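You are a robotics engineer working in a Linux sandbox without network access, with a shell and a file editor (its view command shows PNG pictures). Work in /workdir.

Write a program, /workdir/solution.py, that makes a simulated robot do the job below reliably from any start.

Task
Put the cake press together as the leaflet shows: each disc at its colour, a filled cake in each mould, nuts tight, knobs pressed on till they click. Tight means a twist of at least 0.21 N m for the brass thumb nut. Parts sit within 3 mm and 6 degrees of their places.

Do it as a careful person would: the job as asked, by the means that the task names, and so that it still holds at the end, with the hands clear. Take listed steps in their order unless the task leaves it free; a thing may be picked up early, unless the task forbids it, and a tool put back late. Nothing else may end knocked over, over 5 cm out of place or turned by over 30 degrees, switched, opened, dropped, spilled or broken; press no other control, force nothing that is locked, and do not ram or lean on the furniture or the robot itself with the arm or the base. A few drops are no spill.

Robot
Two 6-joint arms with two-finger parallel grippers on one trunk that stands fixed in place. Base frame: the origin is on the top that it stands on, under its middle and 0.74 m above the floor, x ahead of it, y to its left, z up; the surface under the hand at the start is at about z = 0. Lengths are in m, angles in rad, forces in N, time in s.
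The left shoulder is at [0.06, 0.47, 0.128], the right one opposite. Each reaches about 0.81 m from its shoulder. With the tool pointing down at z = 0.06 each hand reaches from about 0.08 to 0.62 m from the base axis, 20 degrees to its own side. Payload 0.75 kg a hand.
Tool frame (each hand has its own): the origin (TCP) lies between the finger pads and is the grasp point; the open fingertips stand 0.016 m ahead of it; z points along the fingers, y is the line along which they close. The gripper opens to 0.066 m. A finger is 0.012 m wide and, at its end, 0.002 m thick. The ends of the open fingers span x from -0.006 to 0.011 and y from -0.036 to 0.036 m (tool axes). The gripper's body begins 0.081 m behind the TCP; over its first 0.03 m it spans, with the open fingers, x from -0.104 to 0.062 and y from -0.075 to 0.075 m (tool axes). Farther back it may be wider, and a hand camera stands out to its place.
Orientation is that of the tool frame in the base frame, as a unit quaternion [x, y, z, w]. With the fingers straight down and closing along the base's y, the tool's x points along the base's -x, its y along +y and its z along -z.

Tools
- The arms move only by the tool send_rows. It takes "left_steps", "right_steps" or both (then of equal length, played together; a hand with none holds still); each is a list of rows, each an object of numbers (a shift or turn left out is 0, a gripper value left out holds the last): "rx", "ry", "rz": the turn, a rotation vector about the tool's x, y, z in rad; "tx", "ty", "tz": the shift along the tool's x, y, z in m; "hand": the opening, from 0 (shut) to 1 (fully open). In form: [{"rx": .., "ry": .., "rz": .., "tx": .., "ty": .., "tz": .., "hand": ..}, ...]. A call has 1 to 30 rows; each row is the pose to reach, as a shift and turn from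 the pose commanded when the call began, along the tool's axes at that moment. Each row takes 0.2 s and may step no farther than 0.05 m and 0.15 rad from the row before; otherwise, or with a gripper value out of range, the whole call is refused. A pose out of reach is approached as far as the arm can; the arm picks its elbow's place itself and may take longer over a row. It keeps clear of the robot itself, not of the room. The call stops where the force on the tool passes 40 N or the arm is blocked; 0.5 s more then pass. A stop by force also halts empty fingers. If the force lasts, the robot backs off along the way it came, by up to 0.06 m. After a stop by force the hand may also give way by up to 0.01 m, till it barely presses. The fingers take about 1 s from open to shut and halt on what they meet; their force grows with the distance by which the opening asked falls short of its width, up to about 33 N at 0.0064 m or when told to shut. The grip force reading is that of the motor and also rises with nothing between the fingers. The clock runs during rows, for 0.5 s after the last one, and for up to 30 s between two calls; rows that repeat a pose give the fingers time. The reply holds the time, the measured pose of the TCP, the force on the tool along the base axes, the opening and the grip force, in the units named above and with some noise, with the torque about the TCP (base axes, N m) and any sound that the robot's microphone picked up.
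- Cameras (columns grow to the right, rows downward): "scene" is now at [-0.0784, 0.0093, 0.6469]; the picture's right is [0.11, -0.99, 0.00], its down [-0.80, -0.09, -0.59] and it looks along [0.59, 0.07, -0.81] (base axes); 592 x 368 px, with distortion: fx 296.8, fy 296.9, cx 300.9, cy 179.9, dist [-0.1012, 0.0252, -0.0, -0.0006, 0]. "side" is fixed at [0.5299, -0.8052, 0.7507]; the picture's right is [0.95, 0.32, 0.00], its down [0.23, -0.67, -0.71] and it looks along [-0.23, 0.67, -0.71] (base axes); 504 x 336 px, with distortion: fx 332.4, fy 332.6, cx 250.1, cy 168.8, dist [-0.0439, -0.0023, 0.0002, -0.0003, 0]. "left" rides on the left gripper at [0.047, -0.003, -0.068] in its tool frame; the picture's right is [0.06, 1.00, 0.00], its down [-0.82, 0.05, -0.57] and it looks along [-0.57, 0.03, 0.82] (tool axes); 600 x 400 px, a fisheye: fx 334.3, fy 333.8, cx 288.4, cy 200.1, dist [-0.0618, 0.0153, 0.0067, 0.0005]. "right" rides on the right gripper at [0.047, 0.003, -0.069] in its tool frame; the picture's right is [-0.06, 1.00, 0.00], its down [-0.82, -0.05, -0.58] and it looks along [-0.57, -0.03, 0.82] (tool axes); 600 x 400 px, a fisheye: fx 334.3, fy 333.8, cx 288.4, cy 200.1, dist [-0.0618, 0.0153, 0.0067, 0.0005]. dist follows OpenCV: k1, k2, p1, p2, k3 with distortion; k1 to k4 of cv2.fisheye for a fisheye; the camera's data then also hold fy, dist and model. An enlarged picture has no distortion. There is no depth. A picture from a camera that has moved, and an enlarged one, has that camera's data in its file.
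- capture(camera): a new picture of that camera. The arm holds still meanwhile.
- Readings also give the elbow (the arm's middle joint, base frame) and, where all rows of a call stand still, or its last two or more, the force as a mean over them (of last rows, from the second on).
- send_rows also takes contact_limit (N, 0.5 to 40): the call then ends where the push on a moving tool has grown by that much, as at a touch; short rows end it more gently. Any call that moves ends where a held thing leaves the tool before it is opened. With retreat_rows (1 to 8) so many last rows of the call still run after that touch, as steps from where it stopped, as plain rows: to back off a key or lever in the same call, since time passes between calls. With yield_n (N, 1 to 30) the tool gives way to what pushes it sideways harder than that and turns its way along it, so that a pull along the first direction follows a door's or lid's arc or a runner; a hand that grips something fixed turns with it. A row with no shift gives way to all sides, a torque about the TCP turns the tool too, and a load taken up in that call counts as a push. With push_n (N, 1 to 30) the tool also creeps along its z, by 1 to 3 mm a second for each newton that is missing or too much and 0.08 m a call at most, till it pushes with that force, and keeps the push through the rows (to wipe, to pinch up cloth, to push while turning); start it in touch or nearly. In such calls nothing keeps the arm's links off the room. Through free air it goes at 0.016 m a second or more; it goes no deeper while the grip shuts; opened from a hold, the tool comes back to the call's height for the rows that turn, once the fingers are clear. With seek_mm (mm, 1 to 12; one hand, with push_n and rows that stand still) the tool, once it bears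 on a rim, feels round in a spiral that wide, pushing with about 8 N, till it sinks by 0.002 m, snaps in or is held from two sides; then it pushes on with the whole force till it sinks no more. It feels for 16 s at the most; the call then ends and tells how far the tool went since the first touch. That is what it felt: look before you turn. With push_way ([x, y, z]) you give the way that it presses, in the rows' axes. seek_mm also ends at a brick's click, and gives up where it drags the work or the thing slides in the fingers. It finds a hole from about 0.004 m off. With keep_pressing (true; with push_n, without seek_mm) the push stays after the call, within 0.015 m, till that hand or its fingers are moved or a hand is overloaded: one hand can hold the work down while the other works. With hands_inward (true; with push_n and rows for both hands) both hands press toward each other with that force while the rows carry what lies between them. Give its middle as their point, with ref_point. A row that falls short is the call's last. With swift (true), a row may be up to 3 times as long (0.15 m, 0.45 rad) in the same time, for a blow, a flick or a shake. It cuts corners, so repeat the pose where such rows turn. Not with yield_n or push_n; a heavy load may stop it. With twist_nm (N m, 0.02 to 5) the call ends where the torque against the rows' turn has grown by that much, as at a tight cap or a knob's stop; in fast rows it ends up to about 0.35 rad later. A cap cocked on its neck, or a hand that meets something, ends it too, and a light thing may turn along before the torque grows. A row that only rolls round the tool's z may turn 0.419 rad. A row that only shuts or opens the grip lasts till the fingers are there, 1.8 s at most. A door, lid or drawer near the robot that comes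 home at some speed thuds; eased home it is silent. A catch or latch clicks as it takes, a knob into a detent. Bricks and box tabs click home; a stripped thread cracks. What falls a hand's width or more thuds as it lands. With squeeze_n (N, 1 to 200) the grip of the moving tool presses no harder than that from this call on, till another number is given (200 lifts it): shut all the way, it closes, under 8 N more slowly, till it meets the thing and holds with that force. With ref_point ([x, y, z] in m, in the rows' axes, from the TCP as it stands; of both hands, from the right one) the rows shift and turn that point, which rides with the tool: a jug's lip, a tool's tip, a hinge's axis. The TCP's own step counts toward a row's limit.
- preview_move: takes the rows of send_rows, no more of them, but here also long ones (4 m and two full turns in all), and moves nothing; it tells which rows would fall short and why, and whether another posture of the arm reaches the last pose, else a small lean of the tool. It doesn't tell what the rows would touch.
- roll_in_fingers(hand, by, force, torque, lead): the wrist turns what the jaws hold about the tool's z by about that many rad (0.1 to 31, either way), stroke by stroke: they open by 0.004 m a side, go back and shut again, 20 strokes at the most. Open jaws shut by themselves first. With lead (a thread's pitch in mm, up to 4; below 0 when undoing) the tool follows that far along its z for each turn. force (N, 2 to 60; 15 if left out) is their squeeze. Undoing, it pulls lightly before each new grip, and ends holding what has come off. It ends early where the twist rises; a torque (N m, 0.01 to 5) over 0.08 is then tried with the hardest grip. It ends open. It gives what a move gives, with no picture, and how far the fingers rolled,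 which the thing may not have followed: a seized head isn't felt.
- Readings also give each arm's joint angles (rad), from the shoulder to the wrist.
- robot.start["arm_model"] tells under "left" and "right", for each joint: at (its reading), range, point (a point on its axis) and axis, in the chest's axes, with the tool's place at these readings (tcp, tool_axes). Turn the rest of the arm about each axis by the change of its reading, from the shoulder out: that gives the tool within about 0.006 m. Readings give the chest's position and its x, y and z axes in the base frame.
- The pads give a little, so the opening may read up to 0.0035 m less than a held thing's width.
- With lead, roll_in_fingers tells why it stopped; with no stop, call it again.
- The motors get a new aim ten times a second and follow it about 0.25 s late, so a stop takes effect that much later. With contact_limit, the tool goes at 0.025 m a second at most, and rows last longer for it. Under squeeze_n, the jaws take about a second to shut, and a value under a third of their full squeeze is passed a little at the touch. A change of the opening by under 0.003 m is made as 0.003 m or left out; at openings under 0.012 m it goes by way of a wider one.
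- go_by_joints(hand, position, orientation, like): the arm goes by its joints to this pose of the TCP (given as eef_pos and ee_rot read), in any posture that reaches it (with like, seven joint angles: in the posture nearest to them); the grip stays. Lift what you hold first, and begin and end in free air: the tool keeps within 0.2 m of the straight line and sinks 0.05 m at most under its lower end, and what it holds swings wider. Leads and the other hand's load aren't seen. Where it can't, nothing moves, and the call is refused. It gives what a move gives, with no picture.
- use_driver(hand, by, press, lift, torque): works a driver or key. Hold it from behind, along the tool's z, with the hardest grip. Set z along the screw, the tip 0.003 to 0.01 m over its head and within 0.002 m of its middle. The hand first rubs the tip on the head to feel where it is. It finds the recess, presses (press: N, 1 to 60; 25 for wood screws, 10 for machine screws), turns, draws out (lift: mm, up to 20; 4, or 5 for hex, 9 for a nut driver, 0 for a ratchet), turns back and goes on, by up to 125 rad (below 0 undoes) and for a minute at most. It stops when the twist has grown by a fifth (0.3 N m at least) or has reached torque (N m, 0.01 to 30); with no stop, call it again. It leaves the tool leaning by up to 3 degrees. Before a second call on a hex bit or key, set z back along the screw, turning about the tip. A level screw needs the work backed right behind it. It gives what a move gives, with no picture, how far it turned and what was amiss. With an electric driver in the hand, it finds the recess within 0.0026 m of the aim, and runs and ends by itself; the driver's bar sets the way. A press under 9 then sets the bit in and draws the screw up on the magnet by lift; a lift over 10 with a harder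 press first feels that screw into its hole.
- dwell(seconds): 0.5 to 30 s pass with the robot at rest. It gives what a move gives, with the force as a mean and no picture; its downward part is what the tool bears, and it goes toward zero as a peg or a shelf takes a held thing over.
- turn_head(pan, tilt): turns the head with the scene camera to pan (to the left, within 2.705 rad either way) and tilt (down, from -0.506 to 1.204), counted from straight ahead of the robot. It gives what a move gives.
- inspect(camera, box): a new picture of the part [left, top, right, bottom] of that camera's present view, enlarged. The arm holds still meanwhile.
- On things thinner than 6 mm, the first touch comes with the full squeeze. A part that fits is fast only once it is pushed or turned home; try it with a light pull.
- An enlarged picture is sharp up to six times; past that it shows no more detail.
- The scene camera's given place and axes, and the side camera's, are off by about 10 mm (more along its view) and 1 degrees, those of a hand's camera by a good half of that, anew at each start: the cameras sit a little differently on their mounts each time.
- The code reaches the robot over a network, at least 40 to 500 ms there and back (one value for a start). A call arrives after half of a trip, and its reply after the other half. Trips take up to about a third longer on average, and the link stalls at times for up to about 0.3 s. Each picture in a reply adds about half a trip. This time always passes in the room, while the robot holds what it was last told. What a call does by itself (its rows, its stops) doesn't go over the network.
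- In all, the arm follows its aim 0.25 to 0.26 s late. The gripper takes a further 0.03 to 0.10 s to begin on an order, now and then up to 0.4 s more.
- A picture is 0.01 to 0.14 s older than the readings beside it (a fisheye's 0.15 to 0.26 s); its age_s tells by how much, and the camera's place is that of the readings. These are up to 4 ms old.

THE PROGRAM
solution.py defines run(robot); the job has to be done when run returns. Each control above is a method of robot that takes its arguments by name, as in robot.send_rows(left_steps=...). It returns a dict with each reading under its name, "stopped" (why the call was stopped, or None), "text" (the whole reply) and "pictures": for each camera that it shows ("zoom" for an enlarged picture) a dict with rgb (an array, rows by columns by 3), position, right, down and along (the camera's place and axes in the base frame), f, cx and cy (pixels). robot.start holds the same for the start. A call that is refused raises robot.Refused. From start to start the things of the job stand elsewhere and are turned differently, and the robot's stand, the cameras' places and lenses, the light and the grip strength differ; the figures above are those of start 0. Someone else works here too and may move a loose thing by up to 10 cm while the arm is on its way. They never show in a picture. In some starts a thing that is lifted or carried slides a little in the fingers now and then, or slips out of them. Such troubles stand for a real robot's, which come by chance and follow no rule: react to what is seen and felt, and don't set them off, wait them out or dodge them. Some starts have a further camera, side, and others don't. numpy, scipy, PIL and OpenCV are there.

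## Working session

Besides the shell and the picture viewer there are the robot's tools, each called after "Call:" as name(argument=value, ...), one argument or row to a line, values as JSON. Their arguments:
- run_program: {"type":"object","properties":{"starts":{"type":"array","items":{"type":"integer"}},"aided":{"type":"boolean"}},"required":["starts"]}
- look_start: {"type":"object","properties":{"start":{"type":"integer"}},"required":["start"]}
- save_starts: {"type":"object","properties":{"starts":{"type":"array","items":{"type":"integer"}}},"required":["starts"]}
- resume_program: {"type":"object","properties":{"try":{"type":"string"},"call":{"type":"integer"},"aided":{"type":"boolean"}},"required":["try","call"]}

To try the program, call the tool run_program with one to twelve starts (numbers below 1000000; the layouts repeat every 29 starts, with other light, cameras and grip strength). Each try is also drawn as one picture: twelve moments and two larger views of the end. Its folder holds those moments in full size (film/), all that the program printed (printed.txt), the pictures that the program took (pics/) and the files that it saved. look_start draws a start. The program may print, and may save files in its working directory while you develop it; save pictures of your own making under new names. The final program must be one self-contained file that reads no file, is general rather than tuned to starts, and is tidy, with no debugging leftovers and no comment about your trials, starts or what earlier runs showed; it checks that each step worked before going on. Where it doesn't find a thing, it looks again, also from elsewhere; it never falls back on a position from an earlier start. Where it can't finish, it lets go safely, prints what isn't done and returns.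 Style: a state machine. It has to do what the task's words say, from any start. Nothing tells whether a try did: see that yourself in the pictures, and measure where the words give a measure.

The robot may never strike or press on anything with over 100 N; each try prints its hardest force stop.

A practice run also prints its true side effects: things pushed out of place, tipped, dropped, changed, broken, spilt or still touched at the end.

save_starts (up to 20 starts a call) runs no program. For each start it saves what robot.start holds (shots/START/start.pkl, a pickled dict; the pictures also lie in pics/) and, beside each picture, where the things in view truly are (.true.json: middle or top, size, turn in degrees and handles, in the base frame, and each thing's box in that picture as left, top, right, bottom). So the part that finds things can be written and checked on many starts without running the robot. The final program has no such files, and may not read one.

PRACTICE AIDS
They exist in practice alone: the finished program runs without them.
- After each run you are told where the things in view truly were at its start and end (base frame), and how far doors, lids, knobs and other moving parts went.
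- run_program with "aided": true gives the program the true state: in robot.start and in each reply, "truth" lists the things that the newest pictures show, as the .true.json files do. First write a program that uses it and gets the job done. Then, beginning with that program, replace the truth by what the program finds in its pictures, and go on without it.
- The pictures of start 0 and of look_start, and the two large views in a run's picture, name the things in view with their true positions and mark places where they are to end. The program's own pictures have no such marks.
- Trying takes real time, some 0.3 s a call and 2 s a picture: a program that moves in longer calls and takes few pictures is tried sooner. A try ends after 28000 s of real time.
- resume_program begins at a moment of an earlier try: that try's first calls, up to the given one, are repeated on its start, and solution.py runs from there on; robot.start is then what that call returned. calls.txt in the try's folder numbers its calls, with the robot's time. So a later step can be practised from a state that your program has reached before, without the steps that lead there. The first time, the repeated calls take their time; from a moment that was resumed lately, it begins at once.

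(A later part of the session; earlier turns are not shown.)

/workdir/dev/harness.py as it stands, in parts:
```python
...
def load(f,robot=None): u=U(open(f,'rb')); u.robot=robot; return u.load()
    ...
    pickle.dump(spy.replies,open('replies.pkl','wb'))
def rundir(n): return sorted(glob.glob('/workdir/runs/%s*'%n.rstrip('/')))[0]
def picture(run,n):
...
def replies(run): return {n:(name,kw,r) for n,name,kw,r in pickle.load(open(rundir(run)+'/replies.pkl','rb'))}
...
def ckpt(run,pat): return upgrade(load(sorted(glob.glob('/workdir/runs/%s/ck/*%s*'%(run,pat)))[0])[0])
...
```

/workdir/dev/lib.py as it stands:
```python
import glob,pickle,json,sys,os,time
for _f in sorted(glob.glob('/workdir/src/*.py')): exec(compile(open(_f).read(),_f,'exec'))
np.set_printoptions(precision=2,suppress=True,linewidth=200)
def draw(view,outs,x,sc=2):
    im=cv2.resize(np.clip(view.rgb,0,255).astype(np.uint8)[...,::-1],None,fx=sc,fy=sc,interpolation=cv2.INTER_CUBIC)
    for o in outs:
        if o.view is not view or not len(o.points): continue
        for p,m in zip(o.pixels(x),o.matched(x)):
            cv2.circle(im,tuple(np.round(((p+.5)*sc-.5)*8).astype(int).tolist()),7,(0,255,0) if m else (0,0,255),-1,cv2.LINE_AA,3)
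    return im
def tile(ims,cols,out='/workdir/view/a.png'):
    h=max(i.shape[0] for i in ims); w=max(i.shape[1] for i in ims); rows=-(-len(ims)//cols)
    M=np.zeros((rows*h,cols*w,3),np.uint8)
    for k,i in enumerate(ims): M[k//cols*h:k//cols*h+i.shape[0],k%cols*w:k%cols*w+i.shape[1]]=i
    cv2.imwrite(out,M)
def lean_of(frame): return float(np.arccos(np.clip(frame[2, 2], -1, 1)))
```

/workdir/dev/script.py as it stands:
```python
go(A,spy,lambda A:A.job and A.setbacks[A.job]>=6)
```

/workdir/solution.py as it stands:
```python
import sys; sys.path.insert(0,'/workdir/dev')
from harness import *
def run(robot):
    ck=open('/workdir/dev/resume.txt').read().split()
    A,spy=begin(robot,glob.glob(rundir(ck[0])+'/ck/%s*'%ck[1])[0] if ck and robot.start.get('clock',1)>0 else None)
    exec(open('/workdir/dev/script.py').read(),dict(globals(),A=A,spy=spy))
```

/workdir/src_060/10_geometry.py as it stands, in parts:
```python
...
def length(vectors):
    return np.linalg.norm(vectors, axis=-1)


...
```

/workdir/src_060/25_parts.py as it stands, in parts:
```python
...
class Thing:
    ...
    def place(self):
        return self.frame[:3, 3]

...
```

Call:
run_program(
  starts=[5,6,7,8,9,10,12,13],
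  aided=true,
)

```text
start 5: the program ran to its end; ended at 2262 s after 1080 calls; force stops 0; side effects: none; picture: runs/060_start5/film.png
truly, at the start (base frame, m): red pattern disc middle [0.385, 0.217, 0.007], turned 173.0 degrees; tall ring mould middle [0.263, 0.309, 0.025], turned 121.0 degrees; filled cake middle [0.35, -0.413, 0.017], turned -87.0 degrees; plunger middle [0.095, -0.19, 0.057], turned 13.0 degrees; yellow pattern disc middle [0.469, 0.24, 0.007], turned -80.0 degrees; tall ring mould middle [0.331, 0.405, 0.025], turned 165.0 degrees; filled cake middle [0.425, -0.409, 0.017], turned -17.0 degrees; plunger middle [0.367, -0.285, 0.057], turned 107.0 degrees; green pattern disc middle [0.301, 0.217, 0.007], turned -64.0 degrees; tall ring mould middle [0.587, 0.261, 0.025], turned -142.0 degrees; filled cake middle [0.499, -0.405, 0.017], turned 53.0 degrees; plunger middle [0.417, -0.063, 0.057], turned 83.0 degrees; guide bar middle [0.196, -0.035, 0.006], turned -92.0 degrees; black knob middle [0.128, 0.156, 0.014], turned 171.0 degrees; black knob middle [0.14, 0.084, 0.014], turned 18.0 degrees; black knob middle [0.098, 0.225, 0.014], turned 165.0 degrees
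truly, at the end (base frame, m): red pattern disc middle [0.299, 0.047, 0.023], turned 161.0 degrees; tall ring mould middle [0.3, 0.047, 0.041], turned 98.0 degrees; filled cake middle [0.299, -0.035, 0.043], turned -34.0 degrees; plunger middle [0.301, -0.117, 0.113], turned -7.0 degrees; tall ring mould middle [0.3, -0.035, 0.041], turned -35.0 degrees; filled cake middle [0.301, 0.048, 0.043], turned 45.0 degrees; plunger middle [0.299, -0.035, 0.113], turned 135.0 degrees; green pattern disc middle [0.301, -0.117, 0.023], turned -14.0 degrees; tall ring mould middle [0.301, -0.117, 0.041], turned 18.0 degrees; filled cake middle [0.301, -0.117, 0.043], turned 99.0 degrees; plunger middle [0.299, 0.048, 0.113], turned 105.0 degrees; guide bar middle [0.3, -0.036, 0.108], turned -90.0 degrees; black knob middle [0.301, -0.117, 0.171], turned 119.0 degrees; black knob middle [0.299, 0.048, 0.171], turned 48.0 degrees; black knob middle [0.299, -0.035, 0.171], turned 132.0 degrees; brass thumb nut middle [0.3, 0.103, 0.123], turned 168.0 degrees
Setback in APPROACH: the disc is not where it was

start 6: the program ran to its end; ended at 2215 s after 1174 calls; force stops 0; side effects: none; picture: runs/060_start6/film.png
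truly, at the start (base frame, m): red pattern disc middle [0.384, 0.263, 0.007], turned -73.0 degrees; tall ring mould middle [0.257, 0.416, 0.025], turned -167.0 degrees; filled cake middle [0.245, -0.415, 0.017], turned -100.0 degrees; plunger middle [0.285, -0.272, 0.057], turned -168.0 degrees; yellow pattern disc middle [0.445, 0.042, 0.007], turned 171.0 degrees; tall ring mould middle [0.385, 0.349, 0.025], turned -94.0 degrees; filled cake middle [0.319, -0.429, 0.017], turned -30.0 degrees; plunger middle [0.397, -0.247, 0.057], turned -56.0 degrees; green pattern disc middle [0.259, 0.267, 0.007], turned 93.0 degrees; tall ring mould middle [0.392, 0.451, 0.025], turned 168.0 degrees; filled cake middle [0.393, -0.442, 0.017], turned 40.0 degrees; plunger middle [0.536, -0.334, 0.057], turned -53.0 degrees; guide bar middle [0.139, -0.041, 0.006], turned 101.0 degrees; black knob middle [0.233, 0.198, 0.014], turned 57.0 degrees; black knob middle [0.06, 0.154, 0.014], turned 13.0 degrees; black knob middle [0.141, 0.246, 0.014], turned -7.0 degrees
truly, at the end (base frame, m): red pattern disc middle [0.301, 0.048, 0.023], turned -86.0 degrees; tall ring mould middle [0.301, -0.117, 0.041], turned 134.0 degrees; filled cake middle [0.301, -0.033, 0.043], turned -57.0 degrees; plunger middle [0.301, 0.046, 0.113], turned -147.0 degrees; yellow pattern disc middle [0.301, -0.035, 0.023], turned 164.0 degrees; tall ring mould middle [0.3, 0.047, 0.041], turned -134.0 degrees; filled cake middle [0.3, 0.048, 0.043], turned 14.0 degrees; plunger middle [0.301, -0.034, 0.113], turned -26.0 degrees; green pattern disc middle [0.301, -0.116, 0.023], turned 42.0 degrees; tall ring mould middle [0.301, -0.035, 0.041], turned -40.0 degrees; filled cake middle [0.3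, -0.118, 0.043], turned 63.0 degrees; plunger middle [0.302, -0.116, 0.113], turned -15.0 degrees; guide bar middle [0.3, -0.035, 0.108], turned 90.0 degrees; black knob middle [0.302, -0.116, 0.171], turned 17.0 degrees; black knob middle [0.301, -0.035, 0.171], turned -7.0 degrees; black knob middle [0.301, 0.046, 0.171], turned 14.0 degrees
Setback in APPROACH: the nut is not where it was

start 7: the program ran to its end; ended at 1986 s after 1088 calls; force stops 0; side effects: none; picture: runs/060_start7/film.png
truly, at the start (base frame, m): red pattern disc middle [0.42, 0.161, 0.007], turned -82.0 degrees; tall ring mould middle [0.221, 0.359, 0.025], turned 50.0 degrees; filled cake middle [0.259, -0.338, 0.017], turned -98.0 degrees; plunger middle [0.149, -0.215, 0.057], turned 6.0 degrees; yellow pattern disc middle [0.371, 0.249, 0.007], turned -110.0 degrees; tall ring mould middle [0.225, 0.466, 0.025], turned -52.0 degrees; filled cake middle [0.333, -0.348, 0.017], turned -28.0 degrees; plunger middle [0.375, -0.185, 0.057], turned -31.0 degrees; green pattern disc middle [0.28, 0.27, 0.007], turned 75.0 degrees; tall ring mould middle [0.346, 0.376, 0.025], turned -64.0 degrees; filled cake middle [0.408, -0.359, 0.017], turned 42.0 degrees; plunger middle [0.376, 0.025, 0.057], turned 179.0 degrees; guide bar middle [0.125, 0.063, 0.006], turned -100.0 degrees; black knob middle [0.186, 0.257, 0.014], turned 99.0 degrees; black knob middle [0.129, 0.29, 0.014], turned -92.0 degrees; black knob middle [0.005, 0.245, 0.014], turned 14.0 degrees
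truly, at the end (base frame, m): red pattern disc middle [0.25, 0.098, 0.023], turned -74.0 degrees; tall ring mould middle [0.25, -0.066, 0.041], turned 18.0 degrees; filled cake middle [0.25, 0.015, 0.043], turned -75.0 degrees; plunger middle [0.25, 0.015, 0.113], turned 6.0 degrees; yellow pattern disc middle [0.25, 0.014, 0.023], turned -147.0 degrees; tall ring mould middle [0.25, 0.097, 0.041], turned -112.0 degrees; filled cake middle [0.252, -0.067, 0.043], turned 4.0 degrees; plunger middle [0.25, -0.067, 0.113], turned -13.0 degrees; green pattern disc middle [0.25, -0.066, 0.023], turned 43.0 degrees; tall ring mould middle [0.25, 0.013, 0.041], turned -115.0 degrees; filled cake middle [0.25, 0.099, 0.043], turned 85.0 degrees; plunger middle [0.25, 0.097, 0.113], turned -180.0 degrees; guide bar middle [0.249, 0.016, 0.108], turned -90.0 degrees; black knob middle [0.25, -0.067, 0.171], turned 50.0 degrees; black knob middle [0.25, 0.097, 0.171], turned -42.0 degrees; black knob middle [0.25, 0.015, 0.171], turned 105.0 degrees
Setback in APPROACH: the disc is not where it was

start 8: the program ran to its end; ended at 2093 s after 1169 calls; force stops 0; side effects: none; picture: runs/060_start8/film.png
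truly, at the start (base frame, m): red pattern disc middle [0.319, 0.132, 0.007], turned -167.0 degrees; tall ring mould middle [0.308, 0.271, 0.025], turned -81.0 degrees; filled cake middle [0.291, -0.516, 0.017], turned -70.0 degrees; plunger middle [0.366, -0.193, 0.057], turned -22.0 degrees; yellow pattern disc middle [0.433, 0.174, 0.007], turned 123.0 degrees; tall ring mould middle [0.303, 0.359, 0.025], turned -177.0 degrees; filled cake middle [0.361, -0.49, 0.017], turned 0.0 degrees; plunger middle [0.21, -0.343, 0.057], turned -74.0 degrees; green pattern disc middle [0.221, 0.205, 0.007], turned -116.0 degrees; tall ring mould middle [0.467, 0.295, 0.025], turned -83.0 degrees; filled cake middle [0.431, -0.464, 0.017], turned 70.0 degrees; plunger middle [0.363, -0.09, 0.057], turned 152.0 degrees; guide bar middle [0.145, -0.099, 0.006], turned -96.0 degrees; black knob middle [0.106, 0.154, 0.014], turned 50.0 degrees; black knob middle [0.115, 0.232, 0.014], turned 18.0 degrees; black knob middle [0.189, 0.282, 0.014], turned -79.0 degrees
truly, at the end (base frame, m): red pattern disc middle [0.25, -0.002, 0.023], turned -168.0 degrees; tall ring mould middle [0.25, -0.167, 0.041], turned -48.0 degrees; filled cake middle [0.251, -0.086, 0.043], turned -5.0 degrees; plunger middle [0.249, -0.166, 0.113], turned -15.0 degrees; yellow pattern disc middle [0.25, -0.084, 0.023], turned 89.0 degrees; tall ring mould middle [0.25, -0.085, 0.041], turned 133.0 degrees; filled cake middle [0.251, -0.169, 0.043], turned 63.0 degrees; plunger middle [0.25, -0.004, 0.113], turned -45.0 degrees; green pattern disc middle [0.25, -0.168, 0.023], turned 121.0 degrees; tall ring mould middle [0.25, -0.004, 0.041], turned -123.0 degrees; filled cake middle [0.251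, -0.004, 0.043], turned 142.0 degrees; plunger middle [0.25, -0.085, 0.113], turned 159.0 degrees; guide bar middle [0.25, -0.086, 0.108], turned -90.0 degrees; black knob middle [0.25, -0.004, 0.171], turned 11.0 degrees; black knob middle [0.25, -0.085, 0.171], turned -30.0 degrees; black knob middle [0.249, -0.166, 0.171], turned -159.0 degrees

start 9: the program ran to its end; ended at 1950 s after 1063 calls; force stops 0; side effects: none; picture: runs/060_start9/film.png
truly, at the start (base frame, m): red pattern disc middle [0.437, 0.253, 0.007], turned -20.0 degrees; tall ring mould middle [0.288, 0.403, 0.025], turned 11.0 degrees; filled cake middle [0.237, -0.349, 0.017], turned -99.0 degrees; plunger middle [0.151, 0.045, 0.057], turned -93.0 degrees; yellow pattern disc middle [0.52, 0.303, 0.007], turned -67.0 degrees; tall ring mould middle [0.406, 0.337, 0.025], turned -92.0 degrees; filled cake middle [0.311, -0.362, 0.017], turned -29.0 degrees; plunger middle [0.445, -0.226, 0.057], turned -93.0 degrees; green pattern disc middle [0.322, 0.254, 0.007], turned -40.0 degrees; tall ring mould middle [0.416, 0.455, 0.025], turned -64.0 degrees; filled cake middle [0.385, -0.374, 0.017], turned 41.0 degrees; plunger middle [0.498, -0.307, 0.057], turned -77.0 degrees; guide bar middle [0.425, 0.011, 0.006], turned -78.0 degrees; black knob middle [0.167, 0.211, 0.014], turned -102.0 degrees; black knob middle [0.089, 0.25, 0.014], turned 114.0 degrees; black knob middle [0.168, 0.36, 0.014], turned -98.0 degrees
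truly, at the end (base frame, m): red pattern disc middle [0.299, 0.097, 0.023], turned -29.0 degrees; tall ring mould middle [0.3, -0.067, 0.041], turned -39.0 degrees; filled cake middle [0.299, 0.015, 0.043], turned -83.0 degrees; plunger middle [0.3, 0.096, 0.113], turned -73.0 degrees; yellow pattern disc middle [0.301, 0.015, 0.023], turned -116.0 degrees; tall ring mould middle [0.299, 0.097, 0.041], turned -132.0 degrees; filled cake middle [0.3, -0.068, 0.043], turned 10.0 degrees; plunger middle [0.301, -0.066, 0.113], turned -65.0 degrees; green pattern disc middle [0.3, -0.066, 0.023], turned -62.0 degrees; tall ring mould middle [0.301, 0.014, 0.041], turned -124.0 degrees; filled cake middle [0.301, 0.097, 0.043], turned 100.0 degrees; plunger middle [0.301, 0.015, 0.113], turned 69.0 degrees; guide bar middle [0.3, 0.015, 0.108], turned -90.0 degrees; black knob middle [0.301, 0.015, 0.171], turned 96.0 degrees; black knob middle [0.3, 0.096, 0.171], turned 156.0 degrees; black knob middle [0.301, -0.066, 0.171], turned -158.0 degrees
Setback in APPROACH: the disc is not where it was

start 10: the program ran to its end; ended at 2051 s after 1080 calls; force stops 0; side effects: none; picture: runs/060_start10/film.png
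truly, at the start (base frame, m): red pattern disc middle [0.438, 0.227, 0.007], turned -75.0 degrees; tall ring mould middle [0.379, 0.392, 0.025], turned -77.0 degrees; filled cake middle [0.362, -0.289, 0.017], turned -107.0 degrees; plunger middle [0.248, -0.227, 0.057], turned 160.0 degrees; yellow pattern disc middle [0.478, 0.348, 0.007], turned -93.0 degrees; tall ring mould middle [0.334, 0.551, 0.025], turned 75.0 degrees; filled cake middle [0.434, -0.311, 0.017], turned -37.0 degrees; plunger middle [0.385, -0.122, 0.057], turned 112.0 degrees; green pattern disc middle [0.215, 0.384, 0.007], turned -4.0 degrees; tall ring mould middle [0.495, 0.487, 0.025], turned 16.0 degrees; filled cake middle [0.506, -0.333, 0.017], turned 33.0 degrees; plunger middle [0.462, 0.024, 0.057], turned 96.0 degrees; guide bar middle [0.196, 0.084, 0.006], turned -92.0 degrees; black knob middle [0.026, 0.172, 0.014], turned 167.0 degrees; black knob middle [0.147, 0.329, 0.014], turned -20.0 degrees; black knob middle [0.259, 0.456, 0.014], turned 138.0 degrees
truly, at the end (base frame, m): red pattern disc middle [0.301, 0.147, 0.023], turned -96.0 degrees; tall ring mould middle [0.3, -0.016, 0.041], turned -128.0 degrees; filled cake middle [0.302, 0.065, 0.043], turned -70.0 degrees; plunger middle [0.299, 0.065, 0.113], turned -153.0 degrees; yellow pattern disc middle [0.3, 0.066, 0.023], turned -133.0 degrees; tall ring mould middle [0.3, 0.066, 0.041], turned -6.0 degrees; filled cake middle [0.301, -0.016, 0.043], turned -4.0 degrees; plunger middle [0.299, 0.147, 0.113], turned 172.0 degrees; green pattern disc middle [0.301, -0.017, 0.023], turned -37.0 degrees; tall ring mould middle [0.3, 0.147, 0.041], turned -43.0 degrees; filled cake middle [0.3, 0.148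, 0.043], turned 71.0 degrees; plunger middle [0.299, -0.016, 0.113], turned 38.0 degrees; guide bar middle [0.3, 0.066, 0.108], turned -90.0 degrees; black knob middle [0.299, 0.065, 0.171], turned -145.0 degrees; black knob middle [0.299, -0.016, 0.171], turned -173.0 degrees; black knob middle [0.299, 0.147, 0.171], turned 116.0 degrees

start 12: the program ran to its end; ended at 2073 s after 1024 calls; force stops 0; side effects: none; picture: runs/060_start12/film.png
truly, at the start (base frame, m): red pattern disc middle [0.319, 0.232, 0.007], turned 154.0 degrees; tall ring mould middle [0.252, 0.396, 0.025], turned -87.0 degrees; filled cake middle [0.266, -0.371, 0.017], turned -89.0 degrees; plunger middle [0.341, -0.241, 0.057], turned -159.0 degrees; yellow pattern disc middle [0.359, 0.123, 0.007], turned -142.0 degrees; tall ring mould middle [0.344, 0.319, 0.025], turned -95.0 degrees; filled cake middle [0.341, -0.37, 0.017], turned -19.0 degrees; plunger middle [0.402, -0.145, 0.057], turned 132.0 degrees; green pattern disc middle [0.153, 0.225, 0.007], turned 96.0 degrees; tall ring mould middle [0.372, 0.437, 0.025], turned -125.0 degrees; filled cake middle [0.416, -0.369, 0.017], turned 51.0 degrees; plunger middle [0.386, 0.021, 0.057], turned -157.0 degrees; guide bar middle [0.11, -0.01, 0.006], turned 95.0 degrees; black knob middle [-0.037, 0.095, 0.014], turned -31.0 degrees; black knob middle [0.107, 0.335, 0.014], turned 102.0 degrees; black knob middle [0.178, 0.379, 0.014], turned 52.0 degrees
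truly, at the end (base frame, m): red pattern disc middle [0.25, 0.096, 0.023], turned 153.0 degrees; tall ring mould middle [0.25, 0.014, 0.041], turned -136.0 degrees; filled cake middle [0.251, -0.066, 0.043], turned -58.0 degrees; plunger middle [0.25, 0.014, 0.113], turned -129.0 degrees; yellow pattern disc middle [0.25, 0.014, 0.023], turned -163.0 degrees; tall ring mould middle [0.25, 0.095, 0.041], turned -130.0 degrees; filled cake middle [0.252, 0.096, 0.043], turned 30.0 degrees; plunger middle [0.252, -0.067, 0.113], turned 165.0 degrees; green pattern disc middle [0.251, -0.067, 0.023], turned 104.0 degrees; tall ring mould middle [0.251, -0.067, 0.041], turned 176.0 degrees; filled cake middle [0.251, 0.015, 0.043], turned 99.0 degrees; plunger middle [0.25, 0.096, 0.113], turned -41.0 degrees; guide bar middle [0.25, 0.014, 0.108], turned -90.0 degrees; black knob middle [0.25, 0.014, 0.171], turned 162.0 degrees; black knob middle [0.252, -0.067, 0.171], turned 38.0 degrees; black knob middle [0.25, 0.096, 0.171], turned 73.0 degrees
Setback in APPROACH: the plunger is not where it was

start 13: the program ran to its end; ended at 2313 s after 1131 calls; force stops 0; side effects: none; picture: runs/060_start13/film.png
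truly, at the start (base frame, m): red pattern disc middle [0.41, 0.069, 0.007], turned 155.0 degrees; tall ring mould middle [0.304, 0.312, 0.025], turned -82.0 degrees; filled cake middle [0.365, -0.332, 0.017], turned -113.0 degrees; plunger middle [0.023, -0.306, 0.057], turned -86.0 degrees; yellow pattern disc middle [0.391, 0.206, 0.007], turned 120.0 degrees; tall ring mould middle [0.385, 0.331, 0.025], turned -93.0 degrees; filled cake middle [0.434, -0.361, 0.017], turned -43.0 degrees; plunger middle [0.165, -0.267, 0.057], turned 148.0 degrees; green pattern disc middle [0.308, 0.208, 0.007], turned -80.0 degrees; tall ring mould middle [0.493, 0.327, 0.025], turned -110.0 degrees; filled cake middle [0.503, -0.391, 0.017], turned 27.0 degrees; plunger middle [0.443, -0.117, 0.057], turned 179.0 degrees; guide bar middle [0.155, -0.002, 0.006], turned 100.0 degrees; black knob middle [0.164, 0.203, 0.014], turned -173.0 degrees; black knob middle [0.22, 0.225, 0.014], turned 55.0 degrees; black knob middle [0.089, 0.306, 0.014], turned -115.0 degrees
truly, at the end (base frame, m): red pattern disc middle [0.301, 0.047, 0.023], turned 165.0 degrees; tall ring mould middle [0.3, -0.036, 0.041], turned 98.0 degrees; filled cake middle [0.299, -0.116, 0.043], turned -94.0 degrees; plunger middle [0.3, 0.047, 0.113], turned -116.0 degrees; yellow pattern disc middle [0.3, -0.036, 0.023], turned -120.0 degrees; tall ring mould middle [0.301, -0.116, 0.041], turned 159.0 degrees; filled cake middle [0.301, -0.035, 0.043], turned -6.0 degrees; plunger middle [0.3, -0.035, 0.113], turned 147.0 degrees; green pattern disc middle [0.301, -0.117, 0.023], turned -52.0 degrees; tall ring mould middle [0.3, 0.048, 0.041], turned -150.0 degrees; filled cake middle [0.3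, 0.049, 0.043], turned 74.0 degrees; plunger middle [0.302, -0.116, 0.113], turned -161.0 degrees; guide bar middle [0.301, -0.035, 0.108], turned 90.0 degrees; black knob middle [0.3, 0.047, 0.171], turned -153.0 degrees; black knob middle [0.302, -0.116, 0.171], turned 6.0 degrees; black knob middle [0.3, -0.035, 0.171], turned -144.0 degrees
Setback in APPROACH: the disc is not where it was
Setback in CARRY: the right arm was stopped: stopped in row 11 (right hand): the held thing left the tool; the commanded pose is now the measured one
```

```bash
cd /workdir/dev && cat > chk.py <<'E'
"""chk.py RUN: last known truth (offset mm / tilt) of each part, nut torques, clicks"""
from harness import *
for d in sorted(glob.glob('/workdir/runs/%s*'%sys.argv[1])):
    run=d.split('/')[-1]; R=replies(run); A=ckpt(run,'END'); px=round(A.bench.plate.place[0]/.05)*.05; py=round((A.bench.plate.place[1]-.015)/.05)*.05+.015
    out=[]
    for k in KINDS:
        o=[]
        for i in range(len(k.places)):
            c=np.array([px,py+k.places[i]*MM,k.seat+(0.028 if k is KNOB else k.height)/2]); got=None
            for n in sorted(R,reverse=True):
                T=[t for t in R[n][2].get('truth') or [] if k.name in t['name'] and length(t['centre']-c)<0.02]
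                if T: got=T[0]; break
            o.append('%.1f/%d'%(length(got['centre']-c)*1e3,got['tilt']) if got else '-')
        out.append(k.name+' '+','.join(o))
    tq=[]
    for f in sorted(glob.glob(d+'/ck/*TIGHTEN*')):
        n=int(os.path.basename(f)[:4]); h=load(f)[0].arm.hand; m=min(int(os.path.basename(g)[:4]) for g in glob.glob(d+'/ck/*') if int(os.path.basename(g)[:4])>n)
        tq.append('%d:%s'%(m-n,'/'.join('%.2f'%R[j][2][h+'_moment'][2] for j in range(m-2,m+1))))
    print(run[9:],' | '.join(out),'| Mz',' '.join(tq),'| heard',Counter(str(r[2].get('heard')) for r in R.values() if r[2].get('heard')).most_common(4))
E
python chk.py 060 | cut -c1-420
```

```text
10 disc 1.0/0,1.0/0,1.0/0 | mould 0.0/0,1.0/0,1.0/0 | cake 1.0/0,2.0/0,1.4/0 | plunger 1.0/0,1.0/0,1.4/0 | bar 1.0/0 | nut -,- | knob 1.0/0,1.0/0,1.4/0 | Mz 22:0.33/0.32/0.37 18:0.34/0.33/0.35 | heard [('snap', 3)]
12 disc 1.0/0,1.0/0,1.0/0 | mould 2.0/0,1.0/0,1.0/0 | cake 2.2/0,1.0/0,1.4/0 | plunger 1.0/0,1.0/0,2.0/0 | bar 1.0/0 | nut -,- | knob 1.0/0,1.0/0,2.0/0 | Mz 14:0.27/0.36/0.43 14:0.35/0.30/0.34 | heard [('snap', 3)]
13 disc 1.0/0,1.0/0,1.0/0 | mould 1.0/0,1.0/0,1.4/0 | cake 2.0/0,1.0/0,1.4/0 | plunger 0.0/0,0.0/0,2.2/0 | bar 1.0/0 | nut -,- | knob 0.0/0,0.0/0,2.2/0 | Mz 26:0.28/0.35/0.36 15:0.27/0.37/0.42 | heard [('snap', 3)]
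5 disc 1.0/0,1.0/0,1.0/0 | mould 0.0/0,0.0/0,1.0/0 | cake 1.4/0,1.0/0,1.0/0 | plunger 1.4/0,1.0/0,1.0/0 | bar 1.0/0 | nut -,- | knob 1.4/0,1.0/0,1.0/0 | Mz 9:0.26/0.34/0.40 20:0.31/0.35/0.37 | heard [('snap', 3)]
6 disc 1.4/0,1.0/0,1.4/0 | mould 0.0/0,1.0/0,1.0/0 | cake 1.0/0,2.2/0,1.0/0 | plunger 1.4/0,1.4/0,2.2/0 | bar 0.0/0 | nut -,- | knob 1.4/0,1.0/0,2.2/0 | Mz 27:0.32/0.37/0.39 17:0.26/0.38/0.44 | heard [('snap', 3)]
7 disc 1.0/0,1.0/0,1.0/0 | mould 0.0/0,2.0/0,1.0/0 | cake 2.0/0,0.0/0,2.0/0 | plunger 0.0/0,0.0/0,0.0/0 | bar 1.4/0 | nut -,- | knob 0.0/0,0.0/0,0.0/0 | Mz 12:0.31/0.34/0.41 9:0.23/0.39/0.39 | heard [('snap', 3)]
8 disc 1.0/0,1.0/0,1.0/0 | mould 1.0/0,0.0/0,0.0/0 | cake 1.4/0,1.4/0,2.2/0 | plunger 1.0/0,0.0/0,1.4/0 | bar 1.0/0 | nut -,- | knob 1.0/0,0.0/0,1.4/0 | Mz 16:0.31/0.33/0.39 18:0.31/0.38/0.46 | heard [('snap', 3)]
9 disc 1.0/0,1.0/0,1.0/0 | mould 1.0/0,1.4/0,0.0/0 | cake 1.0/0,1.0/0,1.0/0 | plunger 1.0/0,1.0/0,1.4/0 | bar 0.0/0 | nut -,- | knob 1.0/0,1.0/0,1.4/0 | Mz 16:0.32/0.38/0.40 32:0.31/0.34/0.36 | heard [('snap', 3)]
```

View /workdir/runs/060_start13/film.png

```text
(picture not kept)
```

```bash
cd /workdir/dev && grep -a "find_part cake\|cake_in" ../runs/059_start4/log.txt | head -12 | cut -c1-60; head -c 600 ../runs/060_start13/calls.txt; cat ovc.py
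```

```text
    ov165 find_part cake m=0.81 [-0.8 1.1 0.1 0.0 -0.0 0.0]
    ov166 find_part cake m=0.84 [-0.2 -0.0 0.1 0.0 -0.0 -0.0
    ov169 find_part cake m=0.93 [-0.8 0.9 0.1 -0.0 -0.0 0.0]
    ov170 find_part cake m=0.91 [-0.1 0.2 0.2 -0.0 -0.0 -0.0
    ov179 cake_in cake m=0.72 [-2.2 -1.4 0.0 0.0 -0.0 0.0]
    ov181 cake_in cake m=0.75 [-1.7 -1.6 0.0 0.0 -0.0 -0.0]
    ov182 find_part cake m=0.90 [-1.0 0.4 0.2 -0.0 -0.0 0.0]
    ov183 find_part cake m=0.78 [0.4 0.1 0.2 -0.0 -0.0 -0.0]
    ov186 find_part cake m=0.80 [-0.4 0.2 0.2 0.0 -0.0 0.0]
    ov187 find_part cake m=0.74 [0.2 0.0 0.1 0.0 0.0 0.0]
    ov196 cake_in cake m=0.80 [0.6 -1.3 0.0 0.0 0.0 -0.0]
    ov197 find_part cake m=0.68 [0.2 6.2 0.1 0.0 -0.0 -0.0]
1 2.0 s go_by_joints
2 4.3 s go_by_joints
3 5.7 s turn_head
4 5.9 s inspect
5 6.2 s inspect
6 6.6 s inspect
7 7.0 s inspect
8 7.4 s inspect
9 7.8 s inspect
10 8.4 s inspect
11 8.8 s inspect
12 9.2 s inspect
13 38.8 s go_by_joints
14 40.5 s send_rows
15 40.8 s capture
16 42.6 s send_rows
17 42.9 s capture
18 45.3 s go_by_joints
19 50.9 s send_rows
20 51.1 s capture
21 54.6 s go_by_joints
22 59.0 s send_rows
23 59.2 s capture
24 61.3 s go_by_joints
25 66.3 s send_rows
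26 66.5 s capture
27 68.4 s go_by_joints
28 74.0 s send_rows
29 74.2 s capture
30 76.1 s go_by_joints
31 81.5 s send_rows
32 81.8"""ovc.py RUN n... : centre crops of overlays, 2x"""
import sys,cv2,numpy as np,glob
run=sys.argv[1]; ims=[]
for n in sys.argv[2:]:
    d=glob.glob('/workdir/runs/%s'%(run if ':' not in n else run[:3]+'_start'+n.split(':')[0]))[0]; k=n.split(':')[-1]
    im=cv2.imread(d+'/ov/%s.jpg'%k)[20:260,160:400]; im=cv2.resize(im,None,fx=4/3,fy=4/3,interpolation=cv2.INTER_CUBIC)
    cv2.putText(im,n,(3,18),0,.6,(0,255,255),2); ims.append(im)
while len(ims)%4: ims.append(ims[0]*0)
cv2.imwrite('/workdir/view/a.png',np.vstack([np.hstack(ims[i:i+4]) for i in range(0,len(ims),4)]))
```

```bash
cd /workdir/dev && python ovc.py 059_start4 166 170 201 202 179 196 211 221
```

```text
(no output)
```

View /workdir/view/a.png

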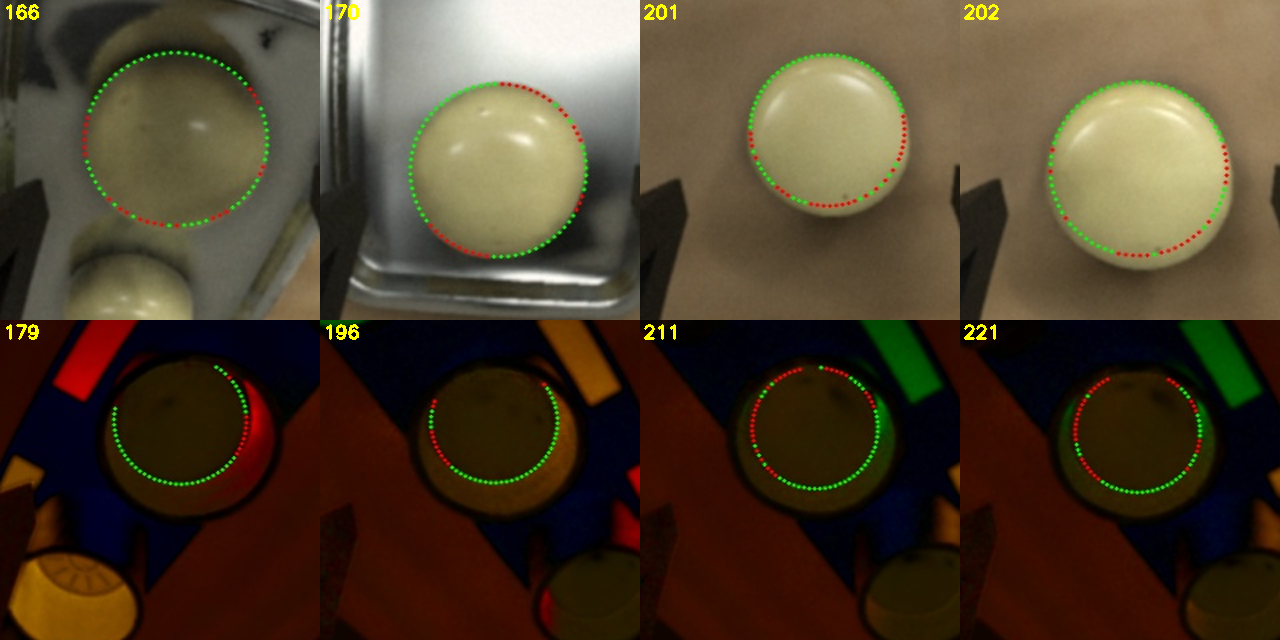

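```bash
cd /workdir/dev && python build.py && cp ../solution.py solution_061.py; head -20 ../solution.py
```

```text
2452 lines
"""Assembles the cake press with two arms."""

import itertools
from collections import Counter
from contextlib import suppress
from copy import copy
from dataclasses import dataclass, replace
from enum import Enum
from functools import cache, cached_property, partial

import cv2
import numpy as np
from scipy.optimize import least_squares
from scipy.sparse.csgraph import dijkstra
from scipy.spatial.transform import Rotation


# ---------------------------------------------------------------------------
# Rigid motions
# ---------------------------------------------------------------------------
```

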